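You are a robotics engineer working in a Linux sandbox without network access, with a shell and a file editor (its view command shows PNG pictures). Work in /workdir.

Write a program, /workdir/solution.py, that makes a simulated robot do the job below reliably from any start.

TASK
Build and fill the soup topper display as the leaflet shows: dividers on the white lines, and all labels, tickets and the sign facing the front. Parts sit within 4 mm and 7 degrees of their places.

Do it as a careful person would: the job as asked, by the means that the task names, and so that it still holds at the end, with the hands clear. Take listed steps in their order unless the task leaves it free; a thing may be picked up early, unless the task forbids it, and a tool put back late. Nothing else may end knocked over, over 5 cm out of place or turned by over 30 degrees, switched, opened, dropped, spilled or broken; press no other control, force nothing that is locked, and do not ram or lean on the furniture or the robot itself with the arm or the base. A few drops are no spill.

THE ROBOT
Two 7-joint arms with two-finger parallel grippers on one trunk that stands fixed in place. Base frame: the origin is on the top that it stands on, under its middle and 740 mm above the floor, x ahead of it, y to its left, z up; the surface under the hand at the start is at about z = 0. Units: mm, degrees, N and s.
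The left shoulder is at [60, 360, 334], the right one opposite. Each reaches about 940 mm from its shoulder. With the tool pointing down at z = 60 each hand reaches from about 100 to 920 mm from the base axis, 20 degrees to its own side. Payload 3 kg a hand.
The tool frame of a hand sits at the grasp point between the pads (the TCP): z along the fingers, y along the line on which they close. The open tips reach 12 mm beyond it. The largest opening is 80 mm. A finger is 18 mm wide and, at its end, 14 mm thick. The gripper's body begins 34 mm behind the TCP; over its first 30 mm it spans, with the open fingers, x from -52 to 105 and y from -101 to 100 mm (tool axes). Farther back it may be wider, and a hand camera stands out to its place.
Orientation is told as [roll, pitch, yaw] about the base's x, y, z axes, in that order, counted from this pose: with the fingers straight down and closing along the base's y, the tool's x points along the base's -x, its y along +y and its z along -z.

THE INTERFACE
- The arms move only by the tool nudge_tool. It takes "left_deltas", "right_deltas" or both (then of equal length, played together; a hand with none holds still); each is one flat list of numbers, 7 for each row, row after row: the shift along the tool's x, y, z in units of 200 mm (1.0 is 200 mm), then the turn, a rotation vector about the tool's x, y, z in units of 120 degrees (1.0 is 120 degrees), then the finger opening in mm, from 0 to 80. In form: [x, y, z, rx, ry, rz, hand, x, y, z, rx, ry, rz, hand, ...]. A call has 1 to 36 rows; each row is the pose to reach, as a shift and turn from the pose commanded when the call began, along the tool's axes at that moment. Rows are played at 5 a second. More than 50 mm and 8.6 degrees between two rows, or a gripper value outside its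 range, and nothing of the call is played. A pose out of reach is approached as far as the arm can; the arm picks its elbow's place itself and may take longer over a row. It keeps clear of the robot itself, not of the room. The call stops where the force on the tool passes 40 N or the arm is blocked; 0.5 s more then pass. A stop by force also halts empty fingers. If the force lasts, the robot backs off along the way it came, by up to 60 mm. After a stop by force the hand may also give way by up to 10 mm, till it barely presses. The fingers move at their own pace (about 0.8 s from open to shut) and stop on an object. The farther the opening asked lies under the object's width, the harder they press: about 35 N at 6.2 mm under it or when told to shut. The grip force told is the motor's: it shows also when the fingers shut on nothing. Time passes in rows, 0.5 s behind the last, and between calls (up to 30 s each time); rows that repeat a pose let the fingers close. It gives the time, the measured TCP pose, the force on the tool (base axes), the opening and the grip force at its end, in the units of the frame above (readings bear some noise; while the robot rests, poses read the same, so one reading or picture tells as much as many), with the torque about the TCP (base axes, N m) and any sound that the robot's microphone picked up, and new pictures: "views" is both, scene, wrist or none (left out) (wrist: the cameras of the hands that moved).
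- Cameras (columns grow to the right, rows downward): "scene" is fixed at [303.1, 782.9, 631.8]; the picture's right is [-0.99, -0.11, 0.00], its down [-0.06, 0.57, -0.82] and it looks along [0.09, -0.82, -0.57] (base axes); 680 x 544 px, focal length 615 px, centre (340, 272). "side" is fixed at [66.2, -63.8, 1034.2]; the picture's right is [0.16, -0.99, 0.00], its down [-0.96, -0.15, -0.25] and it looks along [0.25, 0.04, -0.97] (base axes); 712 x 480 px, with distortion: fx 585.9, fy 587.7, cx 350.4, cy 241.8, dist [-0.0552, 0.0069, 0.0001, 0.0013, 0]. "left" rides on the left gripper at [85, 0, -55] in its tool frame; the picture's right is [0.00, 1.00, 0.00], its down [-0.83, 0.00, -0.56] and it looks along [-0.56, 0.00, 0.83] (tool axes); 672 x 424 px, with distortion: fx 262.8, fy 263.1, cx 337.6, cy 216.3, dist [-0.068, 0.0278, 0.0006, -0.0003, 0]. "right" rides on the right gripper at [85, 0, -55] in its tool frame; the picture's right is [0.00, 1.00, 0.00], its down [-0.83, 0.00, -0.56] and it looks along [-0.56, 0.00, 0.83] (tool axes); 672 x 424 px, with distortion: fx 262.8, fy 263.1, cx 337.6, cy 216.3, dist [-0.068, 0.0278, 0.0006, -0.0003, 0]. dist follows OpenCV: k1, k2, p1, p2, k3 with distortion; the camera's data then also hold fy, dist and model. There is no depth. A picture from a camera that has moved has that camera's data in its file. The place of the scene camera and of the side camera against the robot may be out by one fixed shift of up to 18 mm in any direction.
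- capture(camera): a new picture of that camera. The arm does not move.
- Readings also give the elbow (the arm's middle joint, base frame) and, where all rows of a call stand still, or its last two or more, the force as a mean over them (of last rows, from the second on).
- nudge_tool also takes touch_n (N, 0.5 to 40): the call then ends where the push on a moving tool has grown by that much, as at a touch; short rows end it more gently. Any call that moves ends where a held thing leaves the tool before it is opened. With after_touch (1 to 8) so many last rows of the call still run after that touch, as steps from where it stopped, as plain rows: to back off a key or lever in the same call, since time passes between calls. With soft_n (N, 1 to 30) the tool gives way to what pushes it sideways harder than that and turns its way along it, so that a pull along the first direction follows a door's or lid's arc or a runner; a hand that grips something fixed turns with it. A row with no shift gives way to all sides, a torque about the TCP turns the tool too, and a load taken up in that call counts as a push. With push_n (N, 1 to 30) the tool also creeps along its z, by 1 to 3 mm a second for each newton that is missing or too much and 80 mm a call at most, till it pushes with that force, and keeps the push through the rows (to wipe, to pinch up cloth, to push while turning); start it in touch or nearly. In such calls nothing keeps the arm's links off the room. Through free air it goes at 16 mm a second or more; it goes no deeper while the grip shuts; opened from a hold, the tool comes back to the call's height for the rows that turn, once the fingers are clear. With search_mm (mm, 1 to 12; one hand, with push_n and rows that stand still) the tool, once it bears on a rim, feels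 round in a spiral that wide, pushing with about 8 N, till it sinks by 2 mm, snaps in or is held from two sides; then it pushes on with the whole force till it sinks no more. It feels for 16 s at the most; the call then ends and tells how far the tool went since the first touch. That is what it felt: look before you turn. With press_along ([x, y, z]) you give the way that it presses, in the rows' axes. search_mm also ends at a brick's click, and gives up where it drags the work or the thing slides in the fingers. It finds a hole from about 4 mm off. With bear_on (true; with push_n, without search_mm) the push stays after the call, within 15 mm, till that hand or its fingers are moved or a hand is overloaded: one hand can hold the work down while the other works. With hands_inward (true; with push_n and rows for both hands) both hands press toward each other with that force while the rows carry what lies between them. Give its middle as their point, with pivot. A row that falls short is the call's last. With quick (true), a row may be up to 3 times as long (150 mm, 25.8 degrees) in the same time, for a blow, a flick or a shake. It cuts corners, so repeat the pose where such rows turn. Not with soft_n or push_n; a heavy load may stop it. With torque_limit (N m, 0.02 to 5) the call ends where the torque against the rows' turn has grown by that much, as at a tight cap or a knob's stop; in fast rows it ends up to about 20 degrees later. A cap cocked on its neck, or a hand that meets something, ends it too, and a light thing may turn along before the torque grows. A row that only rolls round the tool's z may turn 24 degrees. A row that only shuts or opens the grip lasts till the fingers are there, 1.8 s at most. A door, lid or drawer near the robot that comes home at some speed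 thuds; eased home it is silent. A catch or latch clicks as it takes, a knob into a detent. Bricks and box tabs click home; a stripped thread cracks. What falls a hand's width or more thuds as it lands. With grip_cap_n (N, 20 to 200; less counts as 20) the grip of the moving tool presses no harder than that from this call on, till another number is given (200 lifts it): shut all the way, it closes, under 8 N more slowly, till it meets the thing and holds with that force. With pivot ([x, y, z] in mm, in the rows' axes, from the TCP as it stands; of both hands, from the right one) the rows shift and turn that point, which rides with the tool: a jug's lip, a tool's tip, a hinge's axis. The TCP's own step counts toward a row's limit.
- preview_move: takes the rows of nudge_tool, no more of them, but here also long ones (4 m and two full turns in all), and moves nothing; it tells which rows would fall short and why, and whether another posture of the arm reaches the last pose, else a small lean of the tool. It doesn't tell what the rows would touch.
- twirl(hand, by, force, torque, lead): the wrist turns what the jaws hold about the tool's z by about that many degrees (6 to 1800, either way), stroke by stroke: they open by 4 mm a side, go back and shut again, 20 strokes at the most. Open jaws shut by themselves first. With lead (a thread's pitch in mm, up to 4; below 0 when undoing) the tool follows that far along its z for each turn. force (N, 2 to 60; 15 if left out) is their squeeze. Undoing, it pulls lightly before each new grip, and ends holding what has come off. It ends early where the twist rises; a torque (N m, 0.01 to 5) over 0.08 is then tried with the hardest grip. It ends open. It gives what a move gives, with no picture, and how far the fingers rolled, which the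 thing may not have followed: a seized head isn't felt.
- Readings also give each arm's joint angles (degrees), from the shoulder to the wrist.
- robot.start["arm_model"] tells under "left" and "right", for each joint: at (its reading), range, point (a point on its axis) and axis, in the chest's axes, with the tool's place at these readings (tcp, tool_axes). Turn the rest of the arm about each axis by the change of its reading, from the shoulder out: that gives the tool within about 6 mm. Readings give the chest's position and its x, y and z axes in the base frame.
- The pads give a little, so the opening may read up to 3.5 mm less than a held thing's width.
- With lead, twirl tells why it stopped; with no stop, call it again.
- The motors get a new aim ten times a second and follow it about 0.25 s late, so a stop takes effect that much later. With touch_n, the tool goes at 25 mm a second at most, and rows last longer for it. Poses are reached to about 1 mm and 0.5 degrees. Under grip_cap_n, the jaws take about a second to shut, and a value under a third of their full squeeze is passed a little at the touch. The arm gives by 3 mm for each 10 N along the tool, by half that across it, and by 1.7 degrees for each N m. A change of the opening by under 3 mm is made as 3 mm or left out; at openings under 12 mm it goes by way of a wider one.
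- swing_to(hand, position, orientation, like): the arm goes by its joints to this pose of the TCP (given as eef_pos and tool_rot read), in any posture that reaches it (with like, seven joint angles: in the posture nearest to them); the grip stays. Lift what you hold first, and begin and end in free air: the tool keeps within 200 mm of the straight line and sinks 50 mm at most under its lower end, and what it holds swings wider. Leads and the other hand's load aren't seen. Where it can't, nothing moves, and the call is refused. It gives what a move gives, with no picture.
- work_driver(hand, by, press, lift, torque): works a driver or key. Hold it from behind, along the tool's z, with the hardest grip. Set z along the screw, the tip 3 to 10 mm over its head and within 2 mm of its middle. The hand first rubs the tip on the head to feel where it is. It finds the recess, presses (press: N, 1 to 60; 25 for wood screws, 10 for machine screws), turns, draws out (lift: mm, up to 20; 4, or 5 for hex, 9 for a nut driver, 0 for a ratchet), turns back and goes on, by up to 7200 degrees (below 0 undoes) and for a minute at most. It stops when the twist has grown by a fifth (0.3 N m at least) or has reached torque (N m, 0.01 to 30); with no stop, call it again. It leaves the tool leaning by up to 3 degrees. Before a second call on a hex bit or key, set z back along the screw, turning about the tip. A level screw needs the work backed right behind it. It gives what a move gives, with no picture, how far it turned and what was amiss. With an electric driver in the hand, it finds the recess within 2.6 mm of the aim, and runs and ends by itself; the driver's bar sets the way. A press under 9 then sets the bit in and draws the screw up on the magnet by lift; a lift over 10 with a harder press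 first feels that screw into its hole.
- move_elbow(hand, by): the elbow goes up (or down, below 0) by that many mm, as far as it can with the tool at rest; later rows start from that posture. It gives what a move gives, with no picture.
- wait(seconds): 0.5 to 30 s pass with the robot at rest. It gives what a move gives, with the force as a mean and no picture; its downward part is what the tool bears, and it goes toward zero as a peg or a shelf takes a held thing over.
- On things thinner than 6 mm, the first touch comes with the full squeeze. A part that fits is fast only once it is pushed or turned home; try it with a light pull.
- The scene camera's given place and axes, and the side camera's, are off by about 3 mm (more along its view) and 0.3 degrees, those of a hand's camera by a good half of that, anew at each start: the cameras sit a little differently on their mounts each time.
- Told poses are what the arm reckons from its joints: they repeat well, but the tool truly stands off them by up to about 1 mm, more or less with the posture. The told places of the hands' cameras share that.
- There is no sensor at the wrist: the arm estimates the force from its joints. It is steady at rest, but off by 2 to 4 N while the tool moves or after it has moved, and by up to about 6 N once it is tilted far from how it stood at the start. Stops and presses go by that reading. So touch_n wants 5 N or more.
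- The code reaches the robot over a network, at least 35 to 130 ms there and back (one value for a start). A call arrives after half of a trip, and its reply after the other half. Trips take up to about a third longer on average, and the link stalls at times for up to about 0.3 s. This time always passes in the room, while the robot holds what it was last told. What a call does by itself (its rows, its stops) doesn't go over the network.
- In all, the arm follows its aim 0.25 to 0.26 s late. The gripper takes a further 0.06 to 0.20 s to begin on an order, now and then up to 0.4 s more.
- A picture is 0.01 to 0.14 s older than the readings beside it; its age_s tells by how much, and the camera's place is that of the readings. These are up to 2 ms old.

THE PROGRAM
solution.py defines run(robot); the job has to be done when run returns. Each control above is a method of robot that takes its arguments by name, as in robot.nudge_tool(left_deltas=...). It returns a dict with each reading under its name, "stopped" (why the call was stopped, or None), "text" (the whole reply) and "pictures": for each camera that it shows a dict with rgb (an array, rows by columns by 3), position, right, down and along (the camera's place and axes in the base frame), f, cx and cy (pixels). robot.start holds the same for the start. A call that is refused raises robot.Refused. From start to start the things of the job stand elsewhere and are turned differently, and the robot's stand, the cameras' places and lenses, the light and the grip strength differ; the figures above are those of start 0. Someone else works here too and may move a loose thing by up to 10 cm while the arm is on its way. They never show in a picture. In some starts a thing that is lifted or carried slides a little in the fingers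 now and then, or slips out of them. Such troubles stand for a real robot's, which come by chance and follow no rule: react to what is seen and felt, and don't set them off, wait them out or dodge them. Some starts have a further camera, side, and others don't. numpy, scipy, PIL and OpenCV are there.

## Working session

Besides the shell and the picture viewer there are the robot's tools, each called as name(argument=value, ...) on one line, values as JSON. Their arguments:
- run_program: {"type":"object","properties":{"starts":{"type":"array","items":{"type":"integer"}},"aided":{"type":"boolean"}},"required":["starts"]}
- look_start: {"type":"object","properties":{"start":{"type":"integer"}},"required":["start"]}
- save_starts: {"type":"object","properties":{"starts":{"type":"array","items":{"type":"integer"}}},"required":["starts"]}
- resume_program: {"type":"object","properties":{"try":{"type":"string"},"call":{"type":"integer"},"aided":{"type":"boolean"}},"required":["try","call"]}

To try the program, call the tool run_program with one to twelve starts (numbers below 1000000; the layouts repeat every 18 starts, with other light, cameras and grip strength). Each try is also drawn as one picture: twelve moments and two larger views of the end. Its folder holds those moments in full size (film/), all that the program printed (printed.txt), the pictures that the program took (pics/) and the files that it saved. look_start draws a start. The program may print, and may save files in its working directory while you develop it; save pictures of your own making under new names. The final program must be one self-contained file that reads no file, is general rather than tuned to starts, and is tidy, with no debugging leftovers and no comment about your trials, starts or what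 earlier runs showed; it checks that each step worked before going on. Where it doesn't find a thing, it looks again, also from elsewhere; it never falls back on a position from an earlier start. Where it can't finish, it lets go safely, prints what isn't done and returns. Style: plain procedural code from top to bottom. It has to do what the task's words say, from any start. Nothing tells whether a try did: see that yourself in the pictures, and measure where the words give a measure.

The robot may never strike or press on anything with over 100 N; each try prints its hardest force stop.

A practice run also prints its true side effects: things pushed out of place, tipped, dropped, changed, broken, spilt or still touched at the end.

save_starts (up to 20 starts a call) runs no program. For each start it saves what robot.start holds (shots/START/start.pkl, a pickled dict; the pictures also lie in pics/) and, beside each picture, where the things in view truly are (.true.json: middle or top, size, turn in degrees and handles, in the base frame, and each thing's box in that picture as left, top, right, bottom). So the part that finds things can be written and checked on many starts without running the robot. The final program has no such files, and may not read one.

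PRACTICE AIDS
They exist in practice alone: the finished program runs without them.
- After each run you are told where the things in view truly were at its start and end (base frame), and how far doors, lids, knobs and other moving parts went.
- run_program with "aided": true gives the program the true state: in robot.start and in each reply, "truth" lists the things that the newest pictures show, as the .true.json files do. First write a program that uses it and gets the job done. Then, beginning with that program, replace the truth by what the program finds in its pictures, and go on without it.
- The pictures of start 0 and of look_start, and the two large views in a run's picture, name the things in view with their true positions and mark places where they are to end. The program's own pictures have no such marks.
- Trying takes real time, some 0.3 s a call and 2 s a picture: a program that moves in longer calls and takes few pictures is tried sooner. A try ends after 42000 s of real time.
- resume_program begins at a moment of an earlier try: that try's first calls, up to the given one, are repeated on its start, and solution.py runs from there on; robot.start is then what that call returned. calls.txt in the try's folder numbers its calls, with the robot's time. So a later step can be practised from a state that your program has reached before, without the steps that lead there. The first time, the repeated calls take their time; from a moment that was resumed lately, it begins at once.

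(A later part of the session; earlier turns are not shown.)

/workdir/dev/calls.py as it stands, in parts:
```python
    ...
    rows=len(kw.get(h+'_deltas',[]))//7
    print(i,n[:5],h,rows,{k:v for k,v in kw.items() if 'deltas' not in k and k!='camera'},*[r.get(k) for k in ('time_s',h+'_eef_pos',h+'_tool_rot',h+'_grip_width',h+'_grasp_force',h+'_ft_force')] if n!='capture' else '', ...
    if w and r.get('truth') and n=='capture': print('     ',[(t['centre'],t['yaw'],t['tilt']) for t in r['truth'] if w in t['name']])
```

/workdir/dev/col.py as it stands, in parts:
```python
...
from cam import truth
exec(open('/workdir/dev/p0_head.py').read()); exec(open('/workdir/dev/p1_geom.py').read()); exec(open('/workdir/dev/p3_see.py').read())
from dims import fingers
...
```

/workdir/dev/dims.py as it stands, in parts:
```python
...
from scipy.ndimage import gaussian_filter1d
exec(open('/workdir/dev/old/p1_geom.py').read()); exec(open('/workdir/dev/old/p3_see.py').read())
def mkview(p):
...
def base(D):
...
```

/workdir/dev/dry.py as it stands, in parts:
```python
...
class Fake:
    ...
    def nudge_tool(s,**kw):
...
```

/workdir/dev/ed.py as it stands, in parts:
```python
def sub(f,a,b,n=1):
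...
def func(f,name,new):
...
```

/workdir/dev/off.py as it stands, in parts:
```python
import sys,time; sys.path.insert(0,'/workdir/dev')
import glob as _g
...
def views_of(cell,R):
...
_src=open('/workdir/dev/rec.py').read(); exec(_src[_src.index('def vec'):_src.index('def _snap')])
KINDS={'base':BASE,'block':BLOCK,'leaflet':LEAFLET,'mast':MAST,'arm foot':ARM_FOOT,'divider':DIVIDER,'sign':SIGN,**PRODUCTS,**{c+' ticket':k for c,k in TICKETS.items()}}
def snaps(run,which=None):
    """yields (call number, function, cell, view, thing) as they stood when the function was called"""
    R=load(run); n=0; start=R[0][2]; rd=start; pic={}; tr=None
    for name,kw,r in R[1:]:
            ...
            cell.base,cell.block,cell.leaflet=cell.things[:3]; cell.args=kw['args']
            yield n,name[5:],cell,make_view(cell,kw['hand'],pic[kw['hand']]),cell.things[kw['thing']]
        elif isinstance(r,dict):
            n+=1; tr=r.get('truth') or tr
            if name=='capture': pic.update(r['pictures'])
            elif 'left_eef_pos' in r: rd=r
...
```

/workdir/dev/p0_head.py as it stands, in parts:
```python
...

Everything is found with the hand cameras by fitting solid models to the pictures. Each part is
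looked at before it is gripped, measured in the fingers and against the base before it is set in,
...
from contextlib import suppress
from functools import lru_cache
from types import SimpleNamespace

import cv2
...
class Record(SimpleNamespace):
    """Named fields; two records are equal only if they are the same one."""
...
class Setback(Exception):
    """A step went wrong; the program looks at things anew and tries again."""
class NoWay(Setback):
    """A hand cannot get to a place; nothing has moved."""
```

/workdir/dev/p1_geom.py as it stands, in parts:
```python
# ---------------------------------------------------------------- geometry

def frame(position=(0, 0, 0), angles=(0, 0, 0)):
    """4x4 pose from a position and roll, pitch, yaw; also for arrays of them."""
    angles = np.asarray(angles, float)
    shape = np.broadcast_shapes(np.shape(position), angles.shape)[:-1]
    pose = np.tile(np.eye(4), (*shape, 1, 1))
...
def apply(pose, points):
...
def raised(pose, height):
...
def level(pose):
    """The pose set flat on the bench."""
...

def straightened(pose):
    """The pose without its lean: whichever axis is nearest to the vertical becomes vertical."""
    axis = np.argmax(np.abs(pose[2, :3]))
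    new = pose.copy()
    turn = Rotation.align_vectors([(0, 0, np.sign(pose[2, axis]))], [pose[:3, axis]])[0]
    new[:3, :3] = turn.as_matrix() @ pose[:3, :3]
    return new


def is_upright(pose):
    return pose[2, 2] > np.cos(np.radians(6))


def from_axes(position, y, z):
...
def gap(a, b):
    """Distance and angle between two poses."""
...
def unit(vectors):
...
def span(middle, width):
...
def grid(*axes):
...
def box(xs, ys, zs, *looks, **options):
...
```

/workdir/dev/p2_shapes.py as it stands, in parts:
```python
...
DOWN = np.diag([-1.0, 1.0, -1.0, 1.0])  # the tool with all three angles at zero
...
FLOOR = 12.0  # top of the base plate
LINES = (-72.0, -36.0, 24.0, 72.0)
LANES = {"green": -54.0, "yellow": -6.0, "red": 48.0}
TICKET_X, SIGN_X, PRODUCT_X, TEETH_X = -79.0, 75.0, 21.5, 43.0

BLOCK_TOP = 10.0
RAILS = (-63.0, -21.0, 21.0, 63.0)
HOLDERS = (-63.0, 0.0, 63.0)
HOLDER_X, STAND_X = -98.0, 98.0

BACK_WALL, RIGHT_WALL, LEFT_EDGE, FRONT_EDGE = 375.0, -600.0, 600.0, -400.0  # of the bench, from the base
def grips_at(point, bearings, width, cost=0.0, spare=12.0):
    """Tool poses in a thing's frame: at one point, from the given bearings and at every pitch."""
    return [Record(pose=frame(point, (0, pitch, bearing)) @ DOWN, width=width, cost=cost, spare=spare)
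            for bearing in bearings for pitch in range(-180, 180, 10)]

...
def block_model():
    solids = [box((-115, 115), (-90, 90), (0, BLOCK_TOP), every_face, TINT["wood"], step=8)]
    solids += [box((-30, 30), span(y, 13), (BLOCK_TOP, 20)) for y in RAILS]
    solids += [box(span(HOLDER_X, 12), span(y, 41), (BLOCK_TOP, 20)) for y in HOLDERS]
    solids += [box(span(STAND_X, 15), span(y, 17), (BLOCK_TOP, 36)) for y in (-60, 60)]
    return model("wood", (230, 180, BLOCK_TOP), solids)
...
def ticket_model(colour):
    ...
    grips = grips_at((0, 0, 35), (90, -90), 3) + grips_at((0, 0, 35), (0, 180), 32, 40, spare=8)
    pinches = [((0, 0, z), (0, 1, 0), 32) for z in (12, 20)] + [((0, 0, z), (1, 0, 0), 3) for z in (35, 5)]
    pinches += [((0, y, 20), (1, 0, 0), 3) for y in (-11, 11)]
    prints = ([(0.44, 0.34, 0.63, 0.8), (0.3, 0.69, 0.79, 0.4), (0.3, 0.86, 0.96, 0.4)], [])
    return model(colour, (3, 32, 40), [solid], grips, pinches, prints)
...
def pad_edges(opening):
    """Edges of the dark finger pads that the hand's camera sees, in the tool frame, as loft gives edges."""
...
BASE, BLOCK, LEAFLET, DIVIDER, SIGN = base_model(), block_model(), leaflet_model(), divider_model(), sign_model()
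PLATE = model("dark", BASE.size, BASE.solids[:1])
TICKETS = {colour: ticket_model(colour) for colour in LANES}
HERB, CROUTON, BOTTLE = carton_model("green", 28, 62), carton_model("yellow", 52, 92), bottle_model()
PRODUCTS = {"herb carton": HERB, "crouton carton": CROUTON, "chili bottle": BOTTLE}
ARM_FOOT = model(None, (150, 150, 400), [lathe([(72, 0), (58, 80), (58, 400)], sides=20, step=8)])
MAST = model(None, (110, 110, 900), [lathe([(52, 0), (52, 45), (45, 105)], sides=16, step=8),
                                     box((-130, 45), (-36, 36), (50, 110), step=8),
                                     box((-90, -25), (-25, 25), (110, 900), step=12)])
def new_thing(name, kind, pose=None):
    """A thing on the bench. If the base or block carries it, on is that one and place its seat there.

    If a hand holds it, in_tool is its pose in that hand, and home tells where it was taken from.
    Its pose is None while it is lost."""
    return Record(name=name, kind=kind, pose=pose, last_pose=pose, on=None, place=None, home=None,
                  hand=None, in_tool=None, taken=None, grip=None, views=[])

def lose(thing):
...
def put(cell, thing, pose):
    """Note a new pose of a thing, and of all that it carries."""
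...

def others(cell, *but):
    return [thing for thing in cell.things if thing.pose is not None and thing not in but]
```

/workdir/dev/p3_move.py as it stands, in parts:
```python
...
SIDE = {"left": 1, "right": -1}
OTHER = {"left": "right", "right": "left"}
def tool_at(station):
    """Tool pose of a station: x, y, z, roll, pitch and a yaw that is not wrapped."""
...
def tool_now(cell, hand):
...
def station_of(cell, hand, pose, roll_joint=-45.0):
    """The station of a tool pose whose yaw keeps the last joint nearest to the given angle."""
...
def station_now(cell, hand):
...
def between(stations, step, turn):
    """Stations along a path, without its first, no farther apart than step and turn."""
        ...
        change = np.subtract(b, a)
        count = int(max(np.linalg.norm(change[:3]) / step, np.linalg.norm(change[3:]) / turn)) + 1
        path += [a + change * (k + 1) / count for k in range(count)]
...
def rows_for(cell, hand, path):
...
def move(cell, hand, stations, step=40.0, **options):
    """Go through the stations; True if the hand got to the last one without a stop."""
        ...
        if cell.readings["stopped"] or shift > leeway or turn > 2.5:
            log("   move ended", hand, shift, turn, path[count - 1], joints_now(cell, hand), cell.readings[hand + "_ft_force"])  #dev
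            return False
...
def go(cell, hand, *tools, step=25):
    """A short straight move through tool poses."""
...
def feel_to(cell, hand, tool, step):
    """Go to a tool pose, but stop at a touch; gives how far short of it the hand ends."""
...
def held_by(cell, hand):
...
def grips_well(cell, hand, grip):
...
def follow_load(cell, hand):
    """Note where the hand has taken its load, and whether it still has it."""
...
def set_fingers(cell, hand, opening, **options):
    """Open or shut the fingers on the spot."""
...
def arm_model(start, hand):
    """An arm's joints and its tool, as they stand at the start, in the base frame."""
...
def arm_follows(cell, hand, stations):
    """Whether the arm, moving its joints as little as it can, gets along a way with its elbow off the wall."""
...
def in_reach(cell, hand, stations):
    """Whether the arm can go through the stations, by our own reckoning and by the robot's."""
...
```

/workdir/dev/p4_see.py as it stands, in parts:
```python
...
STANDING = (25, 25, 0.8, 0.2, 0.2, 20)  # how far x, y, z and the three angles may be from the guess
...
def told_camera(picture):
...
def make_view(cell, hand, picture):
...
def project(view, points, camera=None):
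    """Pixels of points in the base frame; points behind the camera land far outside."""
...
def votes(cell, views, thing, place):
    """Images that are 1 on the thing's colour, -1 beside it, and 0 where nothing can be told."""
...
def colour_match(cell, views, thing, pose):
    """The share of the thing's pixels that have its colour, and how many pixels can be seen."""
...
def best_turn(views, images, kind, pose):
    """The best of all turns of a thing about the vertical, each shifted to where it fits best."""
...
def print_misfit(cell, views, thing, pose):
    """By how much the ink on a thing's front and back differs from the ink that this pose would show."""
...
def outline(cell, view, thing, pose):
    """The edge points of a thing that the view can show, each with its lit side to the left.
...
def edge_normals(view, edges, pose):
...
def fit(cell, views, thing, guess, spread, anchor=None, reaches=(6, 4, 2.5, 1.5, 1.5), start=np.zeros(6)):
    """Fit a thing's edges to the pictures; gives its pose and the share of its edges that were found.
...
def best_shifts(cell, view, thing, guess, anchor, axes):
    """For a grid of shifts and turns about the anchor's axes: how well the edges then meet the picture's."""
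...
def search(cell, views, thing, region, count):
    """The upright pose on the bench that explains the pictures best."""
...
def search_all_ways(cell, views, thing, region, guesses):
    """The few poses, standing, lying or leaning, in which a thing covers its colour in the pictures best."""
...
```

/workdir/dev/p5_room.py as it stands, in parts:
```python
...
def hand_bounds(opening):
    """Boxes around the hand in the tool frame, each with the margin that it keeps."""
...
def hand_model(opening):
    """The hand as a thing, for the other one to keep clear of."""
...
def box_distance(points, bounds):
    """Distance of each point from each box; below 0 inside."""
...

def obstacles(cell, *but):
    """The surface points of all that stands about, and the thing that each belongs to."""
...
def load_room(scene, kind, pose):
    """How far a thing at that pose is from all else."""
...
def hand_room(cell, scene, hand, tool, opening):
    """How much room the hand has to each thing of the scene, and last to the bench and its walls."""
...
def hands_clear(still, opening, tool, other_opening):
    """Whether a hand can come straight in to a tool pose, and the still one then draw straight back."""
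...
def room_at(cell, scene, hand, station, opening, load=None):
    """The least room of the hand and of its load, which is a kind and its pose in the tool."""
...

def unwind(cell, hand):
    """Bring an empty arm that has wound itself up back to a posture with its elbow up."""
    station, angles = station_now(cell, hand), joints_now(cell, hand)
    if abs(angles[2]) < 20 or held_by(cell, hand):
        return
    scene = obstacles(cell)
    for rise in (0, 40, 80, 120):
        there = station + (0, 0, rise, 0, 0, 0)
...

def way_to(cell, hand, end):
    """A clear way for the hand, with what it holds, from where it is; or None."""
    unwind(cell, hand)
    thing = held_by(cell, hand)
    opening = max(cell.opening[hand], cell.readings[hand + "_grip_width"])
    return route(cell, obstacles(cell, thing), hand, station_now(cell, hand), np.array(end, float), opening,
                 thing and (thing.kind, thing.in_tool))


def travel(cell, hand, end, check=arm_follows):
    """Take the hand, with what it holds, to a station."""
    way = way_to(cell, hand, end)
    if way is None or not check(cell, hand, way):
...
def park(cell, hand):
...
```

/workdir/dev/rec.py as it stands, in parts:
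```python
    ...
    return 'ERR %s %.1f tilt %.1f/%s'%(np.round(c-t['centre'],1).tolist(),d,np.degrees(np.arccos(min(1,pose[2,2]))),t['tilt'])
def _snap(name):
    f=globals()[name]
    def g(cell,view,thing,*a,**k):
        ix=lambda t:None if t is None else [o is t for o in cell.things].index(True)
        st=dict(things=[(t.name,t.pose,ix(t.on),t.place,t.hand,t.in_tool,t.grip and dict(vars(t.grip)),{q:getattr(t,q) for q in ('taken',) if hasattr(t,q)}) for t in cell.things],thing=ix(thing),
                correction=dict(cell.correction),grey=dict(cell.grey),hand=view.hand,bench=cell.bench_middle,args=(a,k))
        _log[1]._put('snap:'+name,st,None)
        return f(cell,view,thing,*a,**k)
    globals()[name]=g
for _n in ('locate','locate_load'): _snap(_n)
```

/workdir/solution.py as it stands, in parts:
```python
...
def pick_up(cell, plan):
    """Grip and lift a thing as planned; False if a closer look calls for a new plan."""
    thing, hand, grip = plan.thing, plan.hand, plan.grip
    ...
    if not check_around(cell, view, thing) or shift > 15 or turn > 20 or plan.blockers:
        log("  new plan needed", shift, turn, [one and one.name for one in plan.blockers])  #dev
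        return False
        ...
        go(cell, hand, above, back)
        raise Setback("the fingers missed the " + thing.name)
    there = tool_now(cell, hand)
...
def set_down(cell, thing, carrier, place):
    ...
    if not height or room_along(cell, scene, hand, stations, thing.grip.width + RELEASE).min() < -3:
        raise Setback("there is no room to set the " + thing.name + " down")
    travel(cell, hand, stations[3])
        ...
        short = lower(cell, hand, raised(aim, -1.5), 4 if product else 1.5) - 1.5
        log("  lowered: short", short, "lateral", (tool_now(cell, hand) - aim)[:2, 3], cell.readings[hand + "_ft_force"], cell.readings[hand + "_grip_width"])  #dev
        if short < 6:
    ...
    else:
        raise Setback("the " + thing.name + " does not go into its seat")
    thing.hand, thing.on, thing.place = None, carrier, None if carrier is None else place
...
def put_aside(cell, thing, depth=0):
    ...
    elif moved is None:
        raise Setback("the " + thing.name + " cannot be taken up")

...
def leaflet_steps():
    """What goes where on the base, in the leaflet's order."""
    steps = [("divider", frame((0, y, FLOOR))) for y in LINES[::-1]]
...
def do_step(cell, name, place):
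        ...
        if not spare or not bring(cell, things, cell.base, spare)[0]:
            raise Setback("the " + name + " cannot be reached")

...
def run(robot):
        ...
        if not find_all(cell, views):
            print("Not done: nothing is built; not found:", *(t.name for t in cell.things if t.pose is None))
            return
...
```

```bash
cd /workdir/dev && mkdir -p old/v014 && cp p*.py old/v014/ && python3 - <<'EOF'
from ed import *
# --- geometry
func('p1_geom.py','straightened','''
def straightened(pose):
    """The pose without a slight lean: an axis that is nearly vertical becomes vertical."""
    axis = np.argmax(np.abs(pose[2, :3]))
    new = pose.copy()
    if abs(pose[2, axis]) > NEARLY_ONE:
        turn = Rotation.align_vectors([(0, 0, np.sign(pose[2, axis]))], [pose[:3, axis]])[0]
        new[:3, :3] = turn.as_matrix() @ pose[:3, :3]
    return new
''')
sub('p1_geom.py','pose[2, 2] > np.cos(np.radians(6))','pose[2, 2] > NEARLY_ONE')
sub('p1_geom.py','geometry\n\n','geometry\n\nNEARLY_ONE = np.cos(np.radians(8))\n\n\n')
# --- shapes
sub('p2_shapes.py','''    pinches = [((0, 0, z), (0, 1, 0), 32) for z in (12, 20)] + [((0, 0, z), (1, 0, 0), 3) for z in (35, 5)]
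    pinches += [((0, y, 20), (1, 0, 0), 3) for y in (-11, 11)]
''','''    pinches = [((0, 0, z), (0, 1, 0), 32) for z in (30, 12)] + [((0, 0, z), (1, 0, 0), 3) for z in (35, 5)]
    pinches += [((0, y, 20), (1, 0, 0), 3) for y in (-11, 11)] + [((0, 0, 20), (0, 0, 1), 40)]
''')
sub('p2_shapes.py','''    If a hand holds it, in_tool is its pose in that hand, and home tells where it was taken from.
    Its pose is None while it is lost."""
    return Record(name=name, kind=kind, pose=pose, last_pose=pose, on=None, place=None, home=None,
                  hand=None, in_tool=None, taken=None, grip=None, views=[])''','''    If a hand holds it, in_tool is its pose in that hand. Its pose is None while it is lost."""
    return Record(name=name, kind=kind, pose=pose, last_pose=pose, on=None, place=None,
                  hand=None, in_tool=None, grip=None, views=[])''')
sub('p2_shapes.py','''def others(cell, *but):
    return [thing for thing in cell.things if thing.pose is not None and thing not in but]''','''def others(cell, *but):
    return [thing for thing in cell.things if thing.pose is not None and thing not in but]


def is_product(thing):
    return thing.kind in PRODUCTS.values()


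def new_seat(carrier, place, cost=0.0):
    """A place for a thing, in the frame of the base or the block, or with no carrier on the bench."""
    return Record(carrier=carrier, place=place, cost=cost)


def seat_pose(seat):
    return seat.place if seat.carrier is None else seat.carrier.pose @ seat.place''')
sub('p3_move.py','np.linalg.norm(change[3:]) / turn','np.linalg.norm(change[3:] * (2, 1, 1)) / turn')
# --- room
func('p5_room.py','obstacles','''
def obstacles(cell, *but, more=()):
    """The surface points of all that stands about, and the thing that each belongs to."""
    things = [*others(cell, *but), *more]
    points = np.vstack([apply(thing.pose, thing.kind.cloud) for thing in things])
    owners = np.repeat(np.arange(len(things)), [len(thing.kind.cloud) for thing in things])
    tall = (points[:, 2] > 110) & np.array([thing.kind is not ARM_FOOT for thing in things])[owners]
    return Record(things=things, points=points, owners=owners, tall=tall)
''')
func('p5_room.py','way_to','''
def way_to(cell, hand, end):
    """A clear way for the hand, with what it holds, from where it is; or None."""
    thing, other = held_by(cell, hand), OTHER[hand]
    opening = max(cell.opening[hand], cell.readings[hand + "_grip_width"])
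    beside = new_thing("hand", hand_model(round(cell.readings[other + "_grip_width"])), tool_now(cell, other))
    scene = obstacles(cell, thing, more=[] if cell.parked[other] else [beside])
    if thing is None and cell.parked[other]:
        unwind(cell, scene, hand)
    return route(cell, scene, hand, station_now(cell, hand), np.array(end, float), opening,
                 thing and (thing.kind, thing.in_tool))
''')
sub('p5_room.py','def unwind(cell, hand):','def unwind(cell, scene, hand):')
sub('p5_room.py','''    if abs(angles[2]) < 20 or held_by(cell, hand):
        return
    scene = obstacles(cell)
''','''    if abs(angles[2]) < 20:
        return
''')
func('p5_room.py','travel','''
def travel(cell, hand, end, onward=None):
    """Take the hand, with what it holds, to a station; with onward, only if it can then go on through these."""
    way = way_to(cell, hand, end)
    if way is None or not (arm_follows(cell, hand, way) if onward is None else in_reach(cell, hand, way + onward)):
        raise NoWay("there is no clear way for the " + hand + " hand")
    if not move(cell, hand, way, step=30 if held_by(cell, hand) else 45):
        raise Setback("the " + hand + " hand was stopped on its way")
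''')
EOF
cat > p6_find.py <<'EOF'
# ---------------------------------------------------------------- finding the things

SURVEY = {"left": [(430, 280, 400, 0, 30, 0), (420, 190, 380, 0, 10, -90)],
          "right": [(430, -280, 400, 0, 30, 0), (420, -200, 380, 0, 15, 90), (450, -250, 370, 0, 10, 170)]}
SECOND_SURVEY = {"left": [(480, 200, 420, 0, 20, -140), (430, 120, 420, 0, 35, -30)],
                 "right": [(430, -120, 420, 0, 35, 30), (430, -300, 400, 0, 20, -70)]}
FLIPS = frame(angles=[(0, 0, 0), (0, 0, 180), (180, 0, 0), (0, 180, 0)])


def bench(cell):
    """Least and most x and y of the bench that the base stands on."""
    x, y = cell.bench_middle
    return (max(x + FRONT_EDGE, 0), x + BACK_WALL), (y + RIGHT_WALL, y + LEFT_EDGE)


def around(cell, point, reach):
    return [(max(low, middle - reach), min(high, middle + reach)) for middle, (low, high) in zip(point, bench(cell))]


def first_look(cell, stations):
    """Pictures from high above, taken before anything is known of the bench."""
    views = []
    for hand in SIDE:
        for station in stations[hand]:
            if move(cell, hand, [np.array(station, float)]):
                views.append(look(cell, hand))
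        move(cell, hand, [np.array([450, 340 * SIDE[hand], 420, 0, 0, 0], float)])
        calibrate(cell, hand, [view for view in views if view.hand == hand])
    return views


def calibrate(cell, hand, views):
    """Find how the hand's camera truly sits, from where its pictures show the finger pads."""
    found = []
    for view in views:
        pads = new_thing("pads", Record(edges=pad_edges(view.opening), solids=[]))
        bare = Record(**{**vars(view), "fingers": [], "camera": view.told})
        pose, support = fit(cell, [bare], pads, view.tool, (3, 3, 4, 0.01, 0.01, 0.3), view.told, (14, 7, 3, 2, 1.5))
        change = np.linalg.inv(view.told) @ view.tool @ np.linalg.inv(pose) @ view.told
        log("  pads", hand, np.round(vec(change), 2).tolist(), "%.2f" % support)  #dev
        if support > 0.4:
            found.append(np.r_[change[:3, 3], Rotation.from_matrix(change[:3, :3]).as_rotvec(degrees=True)])
    if found:
        cell.correction[hand] = frame(*np.median(found, 0).reshape(2, 3))
    for view in views:
        view.camera = view.told @ cell.correction[hand]


def fit_base(cell, views, guess, spread=STANDING):
    pose, support = fit(cell, views, cell.base, guess, spread, reaches=(3, 2, 1.5))
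    if support < 0.55:
        known, cell.base.pose = cell.base.pose, None
        rough = fit(cell, views, new_thing("plate", PLATE), guess, STANDING, reaches=(14, 9, 5, 3))[0]
        cell.base.pose = known
        return max((pose, support), fit(cell, views, cell.base, rough, spread, reaches=(3, 2, 1.5)),
                   key=lambda pair: pair[1])
    return pose, support


def find_base(cell, views):
    plate = new_thing("plate", PLATE)
    rough = search(cell, views, plate, ((120, 700), (-400, 400)), count=3)
    if rough is None or colour_match(cell, views, plate, rough)[0] < 0.6:
        return None
    turns = [rough @ frame(angles=(0, 0, turn)) for turn in (0, 90, 180, 270)]
    return level(max((fit_base(cell, views, turn) for turn in turns), key=lambda pair: pair[1])[0])


def find_block(cell, views):
    rough = search(cell, views, cell.block, bench(cell), count=2)
    if rough is None or colour_match(cell, views, cell.block, rough)[0] < 0.6:
        return None
    pose = level(fit(cell, views, cell.block, rough, STANDING, reaches=(10, 6, 4, 2.5, 2))[0])
    ways = pose @ FLIPS[:2]
    if cell.block.last_pose is not None:
        return min(ways, key=lambda way: gap(way, cell.block.last_pose)[1])
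    sign = new_thing("sign", SIGN)
    return max(ways, key=lambda way: colour_match(cell, views, sign, way @ STAND)[0])


def find_leaflet(cell, views):
    rough = search(cell, views, cell.leaflet, bench(cell), count=3)
    if rough is None or colour_match(cell, views, cell.leaflet, rough)[0] < 0.6:
        return None
    return level(fit(cell, views, cell.leaflet, rough, STANDING, reaches=(20, 14, 8, 4, 3))[0])


def find_furniture(cell, views):
    """Look in the pictures for the base, the leaflet and the block; True if none is lost any more."""
    for thing, finder in ((cell.base, find_base), (cell.leaflet, find_leaflet), (cell.block, find_block)):
        if thing.pose is None:
            pose = finder(cell, views)
            if pose is None:
                return False
            put(cell, thing, pose)
            log("  found", thing.name, pose[:3, 3], yaw(pose))  #dev
        if cell.bench_middle is None:
            cell.bench_middle = cell.base.pose[:2, 3].copy()
    return True


def stock_block(cell, views):
    """Note the parts that stand in the block's holders; the tickets are told by their colours."""
    parts = [(new_thing("divider", DIVIDER), place) for place in RAILS] + [(new_thing("sign", SIGN), STAND)]
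    tickets = [new_thing(colour + " ticket", kind) for colour, kind in TICKETS.items()]
    matches = [[colour_match(cell, views, ticket, cell.block.pose @ holder)[0] for holder in HOLDERS]
               for ticket in tickets]
    parts += [(tickets[i], HOLDERS[j]) for i, j in zip(*linear_sum_assignment(matches, maximize=True))]
    log("  tickets", np.round(matches, 2).tolist())  #dev
    for thing, place in parts:
        thing.on, thing.place = cell.block, place
        put(cell, thing, cell.block.pose @ place)
        cell.things.append(thing)


def find_standing(cell, views, thing):
    """Look in the pictures for a product that stands somewhere on the bench."""
    pose = search(cell, views, thing, bench(cell), count=3)
    match, seen = (0, 0) if pose is None else colour_match(cell, views, thing, pose)
    if match > 0.65 and seen > 80:
        thing.views = list(views)
        put(cell, thing, level(fit(cell, views, thing, pose, STANDING, reaches=(3, 2, 2))[0]))
        log("  found", thing.name, pose[:3, 3], yaw(pose), "match %.2f" % match, int(seen), err(cell, thing, thing.pose))  #dev


def take_stock(cell):
    """Find everything at the start; False if the base, the leaflet or the block is not to be seen."""
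    views = []
    for stations in (SURVEY, SECOND_SURVEY):
        views += first_look(cell, stations)
        if find_furniture(cell, views):
            if not any(thing.on is cell.block for thing in cell.things):
                stock_block(cell, views)
            for thing in cell.things:
                if thing.pose is None:
                    find_standing(cell, views, thing)
            if all(thing.pose is not None for thing in cell.things):
                break
    return cell.block.pose is not None


def view_from(cell, target, bearing):
    """A close picture of a point by the working hand, which looks along the bearing; or None."""
    hand = cell.working
    for pitch, distance in ((-12, 250), (10, 250), (35, 290)):
        turned = frame(angles=(0, pitch, bearing)) @ DOWN
        tool = frame(target - apply(turned @ cell.mount[hand], (0, 0, distance))) @ turned
        if strain(cell, hand, tool) < np.inf:
            with suppress(NoWay):
                travel(cell, hand, station_of(cell, hand, tool), onward=[])
                return look(cell, hand)
    return None


def look_around(cell, target, bearings, count):
    """Pictures of a point from the first few bearings that can be reached, by either hand."""
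    views = {}
    for hand in (cell.working, OTHER[cell.working]):
        for bearing in bearings:
            if len(views) < count and bearing not in views:
                take_over(cell, hand)
                view = view_from(cell, target, bearing)
                if view is not None:
                    views[bearing] = view
    return list(views.values())


def survey(cell):
    """Pictures of the whole bench."""
    views = []
    for hand in SIDE:
        take_over(cell, hand)
        for station in SURVEY[hand] + SECOND_SURVEY[hand]:
            with suppress(NoWay):
                travel(cell, hand, station)
                views.append(look(cell, hand))
    return views


def find_anyhow(cell, views, thing, region):
    """The pose, standing, lying or leaning, that explains the pictures best; or None."""
    kind, scene, best, least = thing.kind, obstacles(cell, thing), None, 0.9
    heart, seats = frame(kind.heart), [seat_pose(seat) for seat in fixed_seats(cell, thing)]
    guesses = [pose for pose in (thing.last_pose, *seats) if pose is not None]
    for rough in search_all_ways(cell, views, thing, region, guesses):
        for guess in rough @ heart @ FLIPS @ np.linalg.inv(heart):
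            pose, support = fit(cell, views, thing, guess, (6, 6, 6, 8, 8, 8), guess @ heart, (8, 5, 3, 2, 1.5, 1.5))
            match, seen = colour_match(cell, views, thing, pose)
            score = support + match * min(1, seen / 300) - 4 * print_misfit(cell, views, thing, pose)
            score += 0.02 * pose[2, 2] + 0.03 * min(0, load_room(scene, kind, pose) + 3)
            log("    might be", apply(pose, kind.middle), "up", pose[2, :3], "support %.2f match %.2f %d print %.3f score %.2f" % (support, match, seen, print_misfit(cell, views, thing, pose), score), err(cell, thing, pose))  #dev
            if score > least:
                best, least = pose, score
    return best


def find_nearby(cell, thing, target):
    """Look for a lost part or product from close by; True if it is found."""
    for _ in range(3):
        views = look_around(cell, np.r_[target[:2], 20], (0, 100, -100, 180, 50, -50, 140, -140), 4)
        for view in views:
            check_around(cell, view)
        pose = find_anyhow(cell, views, thing, around(cell, target, 190)) if views else None
        if pose is None:
            return False
        target, looked_at = apply(pose, thing.kind.heart), target
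        if np.linalg.norm((target - looked_at)[:2]) < 60:
            break
    put(cell, thing, pose)
    thing.views = views
    for carrier in (cell.base, cell.block):
        place = np.linalg.inv(carrier.pose) @ straightened(pose)
        if is_upright(pose) and place[2, 3] > 5 and (np.abs(place[:2, 3]) < carrier.kind.size[:2] / 2).all():
            thing.on, thing.place = carrier, place
    log("  refound", thing.name, apply(pose, thing.kind.middle), "up", pose[2, :3], thing.on and thing.on.name, err(cell, thing, pose))  #dev
    return True


def find_lost(cell):
    """Find again whatever is lost: first near where it was, then on the whole bench."""
    if any(thing.pose is None and not thing.kind.grips for thing in cell.things):
        if not find_furniture(cell, survey(cell)):
            raise Setback("the base or the block is not to be seen")
    for thing in cell.things:
        if thing.pose is None:
            if thing.last_pose is None or not find_nearby(cell, thing, apply(thing.last_pose, thing.kind.heart)):
                rough = find_anyhow(cell, survey(cell), thing, bench(cell))
                if rough is None or not find_nearby(cell, thing, apply(rough, thing.kind.heart)):
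                    raise Setback("the " + thing.name + " is not to be seen")


def check_around(cell, view, *but):
    """Notice products on the bench that are no longer where they were; True if all are."""
    unchanged = True
    for thing in others(cell, *but):
        if is_product(thing) and thing.on is None and thing.hand is None:
            match, seen = colour_match(cell, [view], thing, thing.pose)
            if match < 0.5 and seen > 300:
                log("  not there any more:", thing.name, thing.pose[:3, 3], round(match, 2), int(seen))  #dev
                lose(thing)
                unchanged = False
    return unchanged


def seat_spread(thing):
    """How a thing can be off its seat: along its slot, and leaning across it."""
    if thing.kind is DIVIDER:
        return (10, 0.7, 0.7, 2.5, 1, 0.7)
    if is_product(thing):
        return (4, 3, 0.7, 0.7, 0.7, 10)
    return (0.7, 1.5, 0.7, 0.5, 3, 1.5)


def locate_carrier(cell, view, carrier):
    """Measure the base or the block, which may have been pushed; gives its pose."""
    guess = level(carrier.pose)
    if carrier is cell.base:
        pose, support = fit_base(cell, [view], guess, (10, 10, 0.5, 0.1, 0.1, 5))
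    else:
        pose, support = fit(cell, [view], carrier, guess, (10, 10, 0.3, 0.03, 0.03, 5))
    log("   ", carrier.name, pose[:3, 3], round(yaw(pose), 2), "support", "%.2f swell %.2f" % (support, fit.swell))  #dev
    if support < 0.4:
        carrier.pose = None
        raise Setback("the " + carrier.name + " is not where it was")
    put(cell, carrier, pose)
    return pose


def locate(cell, views, thing):
    """Measure a thing from close by. If it has a carrier, that has been measured in the same pictures."""
    if thing.on is not None:
        guess = thing.on.pose @ thing.place
        pose, support = fit(cell, views, thing, guess, seat_spread(thing), guess, (8, 5, 3, 2, 1.5))
    elif is_upright(thing.pose) and is_product(thing):
        if colour_match(cell, views, thing, thing.pose)[0] < 0.5:
            thing.views = []
        thing.views = thing.views[-8:] + views
        images = votes(cell, thing.views, thing, apply(thing.pose, thing.kind.middle))
        guess = best_turn(thing.views, images, thing.kind, level(thing.pose))[1]
        pose, support = fit(cell, views, thing, guess, (25, 25, 0.05, 0.03, 0.03, 20))
    else:
        pose, support = fit(cell, views, thing, thing.pose, (3, 3, 0.5, 1, 1, 3), frame(apply(thing.pose, thing.kind.heart)))
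    log("   ", thing.name, pose[:3, 3], yaw(pose), "support", round(support, 2), err(cell, thing, pose))  #dev
    if support < 0.4:
        lose(thing)
        raise Setback("the " + thing.name + " is not where it was")
    put(cell, thing, pose)


def look_at(cell, hand, thing):
    """Take a picture from where the hand is, and measure a thing in it; False if something else has moved."""
    view = look(cell, hand)
    unchanged = check_around(cell, view, thing)
    if thing.on is not None:
        locate_carrier(cell, view, thing.on)
    locate(cell, [view], thing)
    return unchanged


def inspect(cell):
    """Measure all that stands on the base, from its front right and its front left."""
    views = look_around(cell, apply(cell.base.pose, (0, 0, 45)), (40, -40, 20, -20, 65, -65), 2)
    poses = [locate_carrier(cell, view, cell.base) for view in views]
    for view, pose in zip(views, poses):
        check_around(cell, view)
        view.camera = cell.base.pose @ np.linalg.inv(pose) @ view.camera
    for thing in others(cell):
        if thing.on is cell.base and sum(len(outline(cell, view, thing, thing.pose)) for view in views) > 30:
            locate(cell, views, thing)


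def locate_load(cell, view, thing):
    """Measure how a thing sits in the fingers; True if the picture clearly tells that it has slid."""
    guess, spin = view.tool @ thing.in_tool, 12 if thing.kind is BOTTLE else 0.05
    pose, support = fit(cell, [view], thing, guess, (0.05, 0.05, 0.05, 0.05, 0.05, spin), view.tool, (4, 3, 2, 1.5))
    steps, spread = np.arange(-9, 9.1), (3, 0.5, 3, 0.4, 3, spin)
    starts = best_shifts(cell, view, thing, pose, view.tool, (steps, [0], steps, [0], steps, [0]))
    moved, better = max((fit(cell, [view], thing, pose, spread, view.tool, (3, 2, 1.5), start) for start in starts),
                        key=lambda pair: pair[1] - 0.005 * sum(gap(pair[0], pose)))
    edges = outline(cell, view, thing, pose)
    pixels, _, normals = edge_normals(view, edges, pose)
    across = np.abs(((project(view, apply(moved, edges[:, :3])) - pixels) * normals).sum(1))
    slid = better > max(0.4, support + 0.03) and np.mean(across > 3.5) > 0.15
    log("    held", thing.name, "%.2f %.2f" % (support, better), vec(np.linalg.inv(view.tool) @ moved @ np.linalg.inv(thing.in_tool)), "px", np.percentile(across, 85) if len(across) else 0, "SLID" * int(slid), err(cell, thing, pose), err(cell, thing, moved) * int(slid))  #dev
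    put(cell, thing, moved if slid else pose)
    thing.in_tool = np.linalg.inv(view.tool) @ thing.pose
    return slid
EOF
python3 - <<'EOF'
import sys; sys.path.insert(0,'/workdir/dev')
from ed import *
sub('p2_shapes.py','''BLOCK_TOP = 10.0
RAILS = (-63.0, -21.0, 21.0, 63.0)
HOLDERS = (-63.0, 0.0, 63.0)
HOLDER_X, STAND_X = -98.0, 98.0
''','''BLOCK_TOP = 10.0
RAILS = frame([(0, y, BLOCK_TOP) for y in (-63, -21, 21, 63)])  # where the block holds the dividers,
HOLDERS = frame([(-98, y, BLOCK_TOP) for y in (-63, 0, 63)])  # the tickets
STAND = frame((98, 0, BLOCK_TOP))  # and the sign
''')
sub('p2_shapes.py','''for y in RAILS]
    solids += [box(span(HOLDER_X, 12), span(y, 41), (BLOCK_TOP, 20)) for y in HOLDERS]
    solids += [box(span(STAND_X, 15), span(y, 17)''','''for y in RAILS[:, 1, 3]]
    solids += [box(span(x, 12), span(y, 41), (BLOCK_TOP, 20)) for x, y in HOLDERS[:, :2, 3]]
    solids += [box(span(STAND[0, 3], 15), span(y, 17)''')
EOF
cat > p7_plan.py <<'EOF'
# ---------------------------------------------------------------- choosing a hand and a grip

RELEASE = 9.0  # how much wider than a thing the fingers open to let it go
WIDE = 26.0  # and to take it from the other hand


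def strain(cell, hand, tool):
    """How awkward a tool pose is for an arm; infinite where it is not worth trying."""
    if tool[2, 2] > -0.45 or tool[2, 0] < -0.75:
        return np.inf
    roll, pitch, turn = station_of(cell, hand, tool)[3:]
    out = apply(tool, (0, 0, -190)) - cell.shoulder[hand]
    near, far = np.linalg.norm(out[:2]), np.linalg.norm(out)
    twist = abs(turn - np.degrees(np.arctan2(out[1], out[0])) + SIDE[hand] * 45)
    if near < 245 or far > 790 or twist > 172:
        return np.inf
    lean = 0.7 * (max(pitch, -2 * pitch) + abs(roll))
    return lean + max(0, 295 - near) + max(0, far - 700) * 0.4 + max(0, twist - 140)


def holds(thing):
    """The grips by which a thing can be taken as it stands or lies."""
    if is_upright(thing.pose):
        return thing.kind.grips
    pose, found = straightened(thing.pose), []
    cloud = apply(pose, thing.kind.cloud)
    for point, axis, width in thing.kind.pinches:
        point, axis = apply(pose, point), pose[:3, :3] @ axis
        if abs(axis[2]) > 0.75:
            continue
        up = unit((0, 0, 1) - axis * axis[2])
        heights = ((cloud - point) @ up)[np.abs((cloud - point) @ np.cross(axis, up)) < 9]
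        for side, pitch in grid((1, -1), (0, 20, -20, 30, -30, 40, -40, 50, 60)):
            tool = from_axes(point, side * axis, -up) @ frame(angles=(0, pitch, 0))
            reach = max(-apply(tool, (x, y, 12))[2] for x in (-9, 9) for y in (0,)) + point[2]
            rise = max(0, heights.min() + reach + 1.5)
            if rise - reach < heights.max() - 1:
                found.append(Record(pose=np.linalg.inv(pose) @ frame(rise * up) @ tool, width=width, spare=12.0,
                                    cost=rise + 30 * abs(axis[2]), sink=3.5 * (rise > 4)))
    return found


def free_height(scene, kind, pose):
    """How far a thing has to go straight up from a pose to be clear of all around it."""
    return next((height for height in range(12, 170, 3) if load_room(scene, kind, raised(pose, height)) > 6), None)


def way_in(cell, hand, tool, height):
    """The stations around a tool pose: drawn back, just above it, there, and lifted by the height."""
    above = frame(24 * unit((0, 0, 1) - tool[:3, 1] * tool[2, 1])) @ tool
    return [station_of(cell, hand, pose) for pose in (above @ frame((0, 0, -41)), above, tool, raised(tool, height + 12))]


def room_along(cell, scene, hand, stations, opening):
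    return np.min([hand_room(cell, scene, hand, tool_at(station), opening)
                   for station in [stations[0], *between(stations[:3], 13, 7), *between(stations[2:], 13, 7)]], 0)


def takes(cell, things):
    """Every hand and grip that might take up one of the things."""
    found = []
    for thing in things:
        pose = straightened(thing.pose)
        for grip in holds(thing):
            for hand in SIDE:
                cost = strain(cell, hand, pose @ grip.pose) + grip.cost + 15 * (hand != cell.working)
                if cost < np.inf:
                    found.append(Record(thing=thing, hand=hand, grip=grip, cost=cost))
    return sorted(found, key=lambda take: take.cost)


def plan_for(cell, take, seat, next_grip=None):
    leave = seat_pose(seat) @ take.grip.pose
    cost = take.cost + seat.cost + strain(cell, take.hand, leave) + 5 * (leave[0, 0] + 1)
    return Record(thing=take.thing, hand=take.hand, grip=take.grip, seat=seat, next_grip=next_grip, cost=cost)


def direct_plans(cell, things, seats):
    """The plans in which one hand takes one of the things to one of the seats."""
    return [plan_for(cell, take, seat) for take in takes(cell, things) for seat in seats]


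def meetings(cell, hand, hold, grip):
    """Seats in the air where two hands with these grips lean away from each other."""
    first, second = hold.pose[:3, 2], grip.pose[:3, 2]
    middle = (hold.pose[:3, 3] + grip.pose[:3, 3]) / 2
    vee = from_axes(middle, SIDE[hand] * unit(second - first), -unit(first + second))
    seats = []
    for x, z, tilt, turn in grid((400, 480), (220, 300), (0, -12, 12), (0, -30, 30, -60, 60)):
        pose = frame((x, 0, z), (tilt, 0, turn)) @ np.linalg.inv(vee)
        seats.append(new_seat(None, pose, strain(cell, OTHER[hand], pose @ grip.pose) + abs(turn) / 6))
    return seats


def passing_plans(cell, thing, seats):
    """The plans in which one hand takes a thing up and passes it to the other, for one of the seats."""
    plans, count = [], 0
    for take in takes(cell, [thing]):
        trial = plan_for(cell, take, new_seat(None, raised(straightened(thing.pose), 150)))
        lay_out(cell, trial)
        if trial.blockers:
            continue
        grips = []
        for grip in thing.kind.grips:
            if abs(grip.pose[:3, 2] @ take.grip.pose[:3, 2]) < 0.55 and grip.pose[2, 2] < -0.45:
                cost = min(strain(cell, OTHER[take.hand], seat_pose(seat) @ grip.pose) + seat.cost for seat in seats)
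                if cost < np.inf and fits_hand(thing.kind, grip):
                    grips.append((cost + grip.cost / 3, grip))
        clear = ((cost, grip) for cost, grip in sorted(grips, key=lambda pair: pair[0])
                 if hands_clear(take.grip.pose, take.grip.width + RELEASE, grip.pose, min(80, grip.width + WIDE)))
        for cost, grip in islice(clear, 3):
            for seat in meetings(cell, take.hand, take.grip, grip):
                seat.cost += cost
                plans.append(plan_for(cell, take, seat, grip))
            count += 1
        if count > 15:
            break
    return plans


def fits_hand(kind, grip):
    """Whether the open hand has room round the thing itself."""
    return box_distance(apply(np.linalg.inv(grip.pose), kind.cloud), hand_bounds(grip.width + grip.spare)).min() > 2


def lay_out(cell, plan):
    """Work out a plan's ways in and out, and what stands in them."""
    thing, grip, hand, goal = plan.thing, plan.grip, plan.hand, seat_pose(plan.seat)
    pose, rest = straightened(thing.pose), obstacles(cell, thing)
    plan.lift, drop = free_height(rest, thing.kind, pose), free_height(rest, thing.kind, goal)
    plan.blockers, plan.room = [None], -1
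    if plan.lift and drop and fits_hand(thing.kind, grip):
        plan.take = way_in(cell, hand, pose @ grip.pose, plan.lift)
        plan.leave = way_in(cell, hand, goal @ grip.pose, drop)
        room = np.minimum(room_along(cell, rest, hand, plan.take, grip.width + grip.spare),
                          room_along(cell, rest, hand, plan.leave, grip.width + RELEASE))
        plan.blockers, plan.room = [[*rest.things, None][k] for k in np.flatnonzero(room < 0)], room.min()


def workable(cell, plan):
    """Whether the arms can do the whole of a plan from where they are."""
    hand, grip, other = plan.hand, plan.grip, OTHER[plan.hand]
    load = (plan.thing.kind, np.linalg.inv(grip.pose))
    carry = route(cell, obstacles(cell, plan.thing), hand, plan.take[3], plan.leave[3], grip.width, load)
    if carry is None:
        return False
    take_over(cell, hand)
    if plan.next_grip is not None:
        there = plan.seat.place @ plan.next_grip.pose
        stations = [station_of(cell, other, there @ frame((0, 0, -back))) for back in (50, 0)]
        room = room_at(cell, obstacles(cell, plan.thing), other, stations[1], 80)
        if room < 10 or not in_reach(cell, other, stations):
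            return False
    cell.opening[hand] = min(80.0, grip.width + grip.spare)
    come = way_to(cell, hand, plan.take[0])
    return come is not None and in_reach(cell, hand, come + plan.take[1:] + carry + plan.leave[2::-1])


def choose(cell, plans):
    """The best plan that can be done now, else None, and the loose products that spoil the best other one."""
    clear, blockers, tried = [], None, 0
    plans = sorted((plan for plan in plans if plan.cost < np.inf), key=lambda plan: plan.cost)[:250]
    for k, plan in enumerate(plans):
        lay_out(cell, plan)
        if not plan.blockers:
            plan.cost += 2 * max(0, 6 - plan.room)
            clear.append(plan)
        elif blockers is None and all(one and is_product(one) and one.on is None for one in plan.blockers):
            blockers = plan.blockers
        clear.sort(key=lambda one: one.cost)
        while clear and tried < 30 and (k + 1 == len(plans) or clear[0].cost <= plans[k + 1].cost):
            best, tried = clear.pop(0), tried + 1
            log("  try", best.thing.name, best.hand, best.take[2], best.leave[2], "width", best.grip.width, "cost", best.cost, "room", best.room)  #dev
            if workable(cell, best):
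                return best, None
    return None, blockers


def free_spots(cell, thing, attitude=np.eye(4), cost=0.0):
    """Seats on the open bench, for a thing that is turned as the attitude tells."""
    (_, back), (right, left) = bench(cell)
    spots = grid(np.arange(180, back - 130, 25), np.arange(right + 130, left - 130, 25))
    scene = obstacles(cell, thing)
    room = cKDTree(scene.points[scene.points[:, 2] < 200, :2]).query(spots)[0]
    from_base = np.abs((spots - cell.base.pose[:2, 3]) @ cell.base.pose[:2, :2])
    feet = np.array([np.linalg.norm(spots - shoulder[:2], axis=1) for shoulder in cell.shoulder.values()])
    costs = cost + np.linalg.norm(spots - thing.pose[:2, 3], axis=1) / 15 + np.maximum(0, 115 - room)
    costs += np.maximum(0, 310 - feet.min(0)) / 3
    cloud = thing.kind.cloud @ attitude[:3, :3].T
    resting = frame((*-cloud[:, :2].mean(0), -cloud[:, 2].min())) @ frame(-attitude[:3, 3]) @ attitude
    radius = np.linalg.norm(cloud[:, :2] - cloud[:, :2].mean(0), axis=1).max()
    costs[(room < radius + 25) | ((from_base[:, 0] < 235) & (from_base[:, 1] < 215))] = np.inf
    chosen = []
    while len(chosen) < 32 and costs.min() < np.inf:
        best = np.argmin(costs)
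        chosen += [new_seat(None, frame((*spots[best], 0), (0, 0, turn)) @ resting, costs[best] + abs(turn) / 8)
                   for turn in range(-135, 181, 45)]
        costs[np.linalg.norm(spots - spots[best], axis=1) < 70] = np.inf
    return chosen


def fixed_seats(cell, thing):
    """The free slots and holders of the base and the block that take a part, either way round."""
    if thing.kind is DIVIDER:
        on_base, on_block = frame([(0, y, FLOOR) for y in LINES]), RAILS
    elif thing.kind is SIGN:
        on_base, on_block = [frame((SIGN_X, 0, FLOOR))], [STAND]
    elif is_product(thing):
        return []
    else:
        on_base, on_block = frame([(TICKET_X, y, FLOOR) for y in LANES.values()]), HOLDERS
    seats = [new_seat(carrier, place @ FLIPS[turned], 20 * turned * (thing.kind is not DIVIDER))
             for carrier, places in ((cell.base, on_base), (cell.block, on_block)) for place in places for turned in (0, 1)]
    scene = obstacles(cell, thing, cell.base, cell.block)
    return [seat for seat in seats if load_room(scene, thing.kind, seat_pose(seat)) > 1]


def resting_places(cell, thing):
    """Where a thing can stand and wait, other than where it stands now."""
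    seats = free_spots(cell, thing) if is_product(thing) else fixed_seats(cell, thing)
    if thing.hand is None and is_upright(thing.pose):
        return [seat for seat in seats if gap(seat_pose(seat), thing.pose)[0] > 15]
    return seats
EOF
cat > p8_do.py <<'EOF'
# ---------------------------------------------------------------- picking up and setting down

SHIFTS = ((0, 0), (0, 0), (1.5, 0), (-1.5, 0), (0, 1.5), (0, -1.5))  # of the tries at a seat


def grasp(cell, hand, thing, grip, pose):
    """Shut the fingers on a thing that is at that pose; True if they hold it."""
    set_fingers(cell, hand, 0, grip_cap_n=thing.kind.squeeze)
    log("  gripped", cell.readings[hand + "_grip_width"], cell.readings[hand + "_grasp_force"], cell.readings[hand + "_ft_force"])  #dev
    if not grips_well(cell, hand, grip):
        set_fingers(cell, hand, grip.width + grip.spare)
        return False
    off = np.linalg.inv(tool_now(cell, hand)) @ pose @ grip.pose
    turn = np.degrees(np.arctan2(off[0, 2], off[2, 2]))  # in all other ways the fingers line it up
    thing.in_tool = frame((off[0, 3], 0, off[2, 3]), (0, turn, 0)) @ np.linalg.inv(grip.pose)
    thing.hand, thing.grip, thing.on, thing.place, thing.views = hand, grip, None, None, []
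    return True


def pick_up(cell, plan):
    """Grip and lift a thing as planned; False if a closer look calls for a new plan."""
    thing, hand, grip = plan.thing, plan.hand, plan.grip
    travel(cell, hand, plan.take[0])
    planned = straightened(thing.pose)
    unchanged = look_at(cell, hand, thing)
    pose = straightened(thing.pose)
    shift, turn = gap(planned, pose)
    lay_out(cell, plan)
    if not unchanged or shift > 15 or turn > 20 or plan.room < -1.5:
        log("  new plan needed", shift, turn, [one and one.name for one in plan.blockers])  #dev
        return False
    back, above, there, _ = [tool_at(station) for station in plan.take]
    go(cell, hand, *[back] * (shift > 3 or turn > 5), above)
    short = feel_to(cell, hand, there, 4)
    if short < 3 and grip.sink:
        feel_to(cell, hand, frame(grip.sink * unit((there - above)[:3, 3])) @ there, 1)
    if short > 3 + grip.sink or not grasp(cell, hand, thing, grip, pose):
        go(cell, hand, above, back)
        lose(thing)
        raise Setback("the fingers missed the " + thing.name)
    go(cell, hand, raised(tool_now(cell, hand), plan.lift + 12), step=10)
    return True


def hand_over(cell, plan):
    """Hold a thing out in the air and let the other hand take it."""
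    thing, giver, taker, grip = plan.thing, plan.hand, OTHER[plan.hand], plan.next_grip
    travel(cell, giver, plan.leave[2])
    locate_load(cell, look(cell, giver), thing)
    there = thing.pose @ grip.pose
    back = there @ frame((0, 0, -50))
    cell.opening[taker] = min(80.0, grip.width + WIDE)
    travel(cell, taker, station_of(cell, taker, back))
    if feel_to(cell, taker, there, 4) > 3 or not grasp(cell, taker, thing, grip, thing.pose):
        go(cell, taker, back)
        raise Setback("the " + taker + " hand could not take the " + thing.name + " over")
    set_fingers(cell, giver, plan.grip.width + RELEASE)
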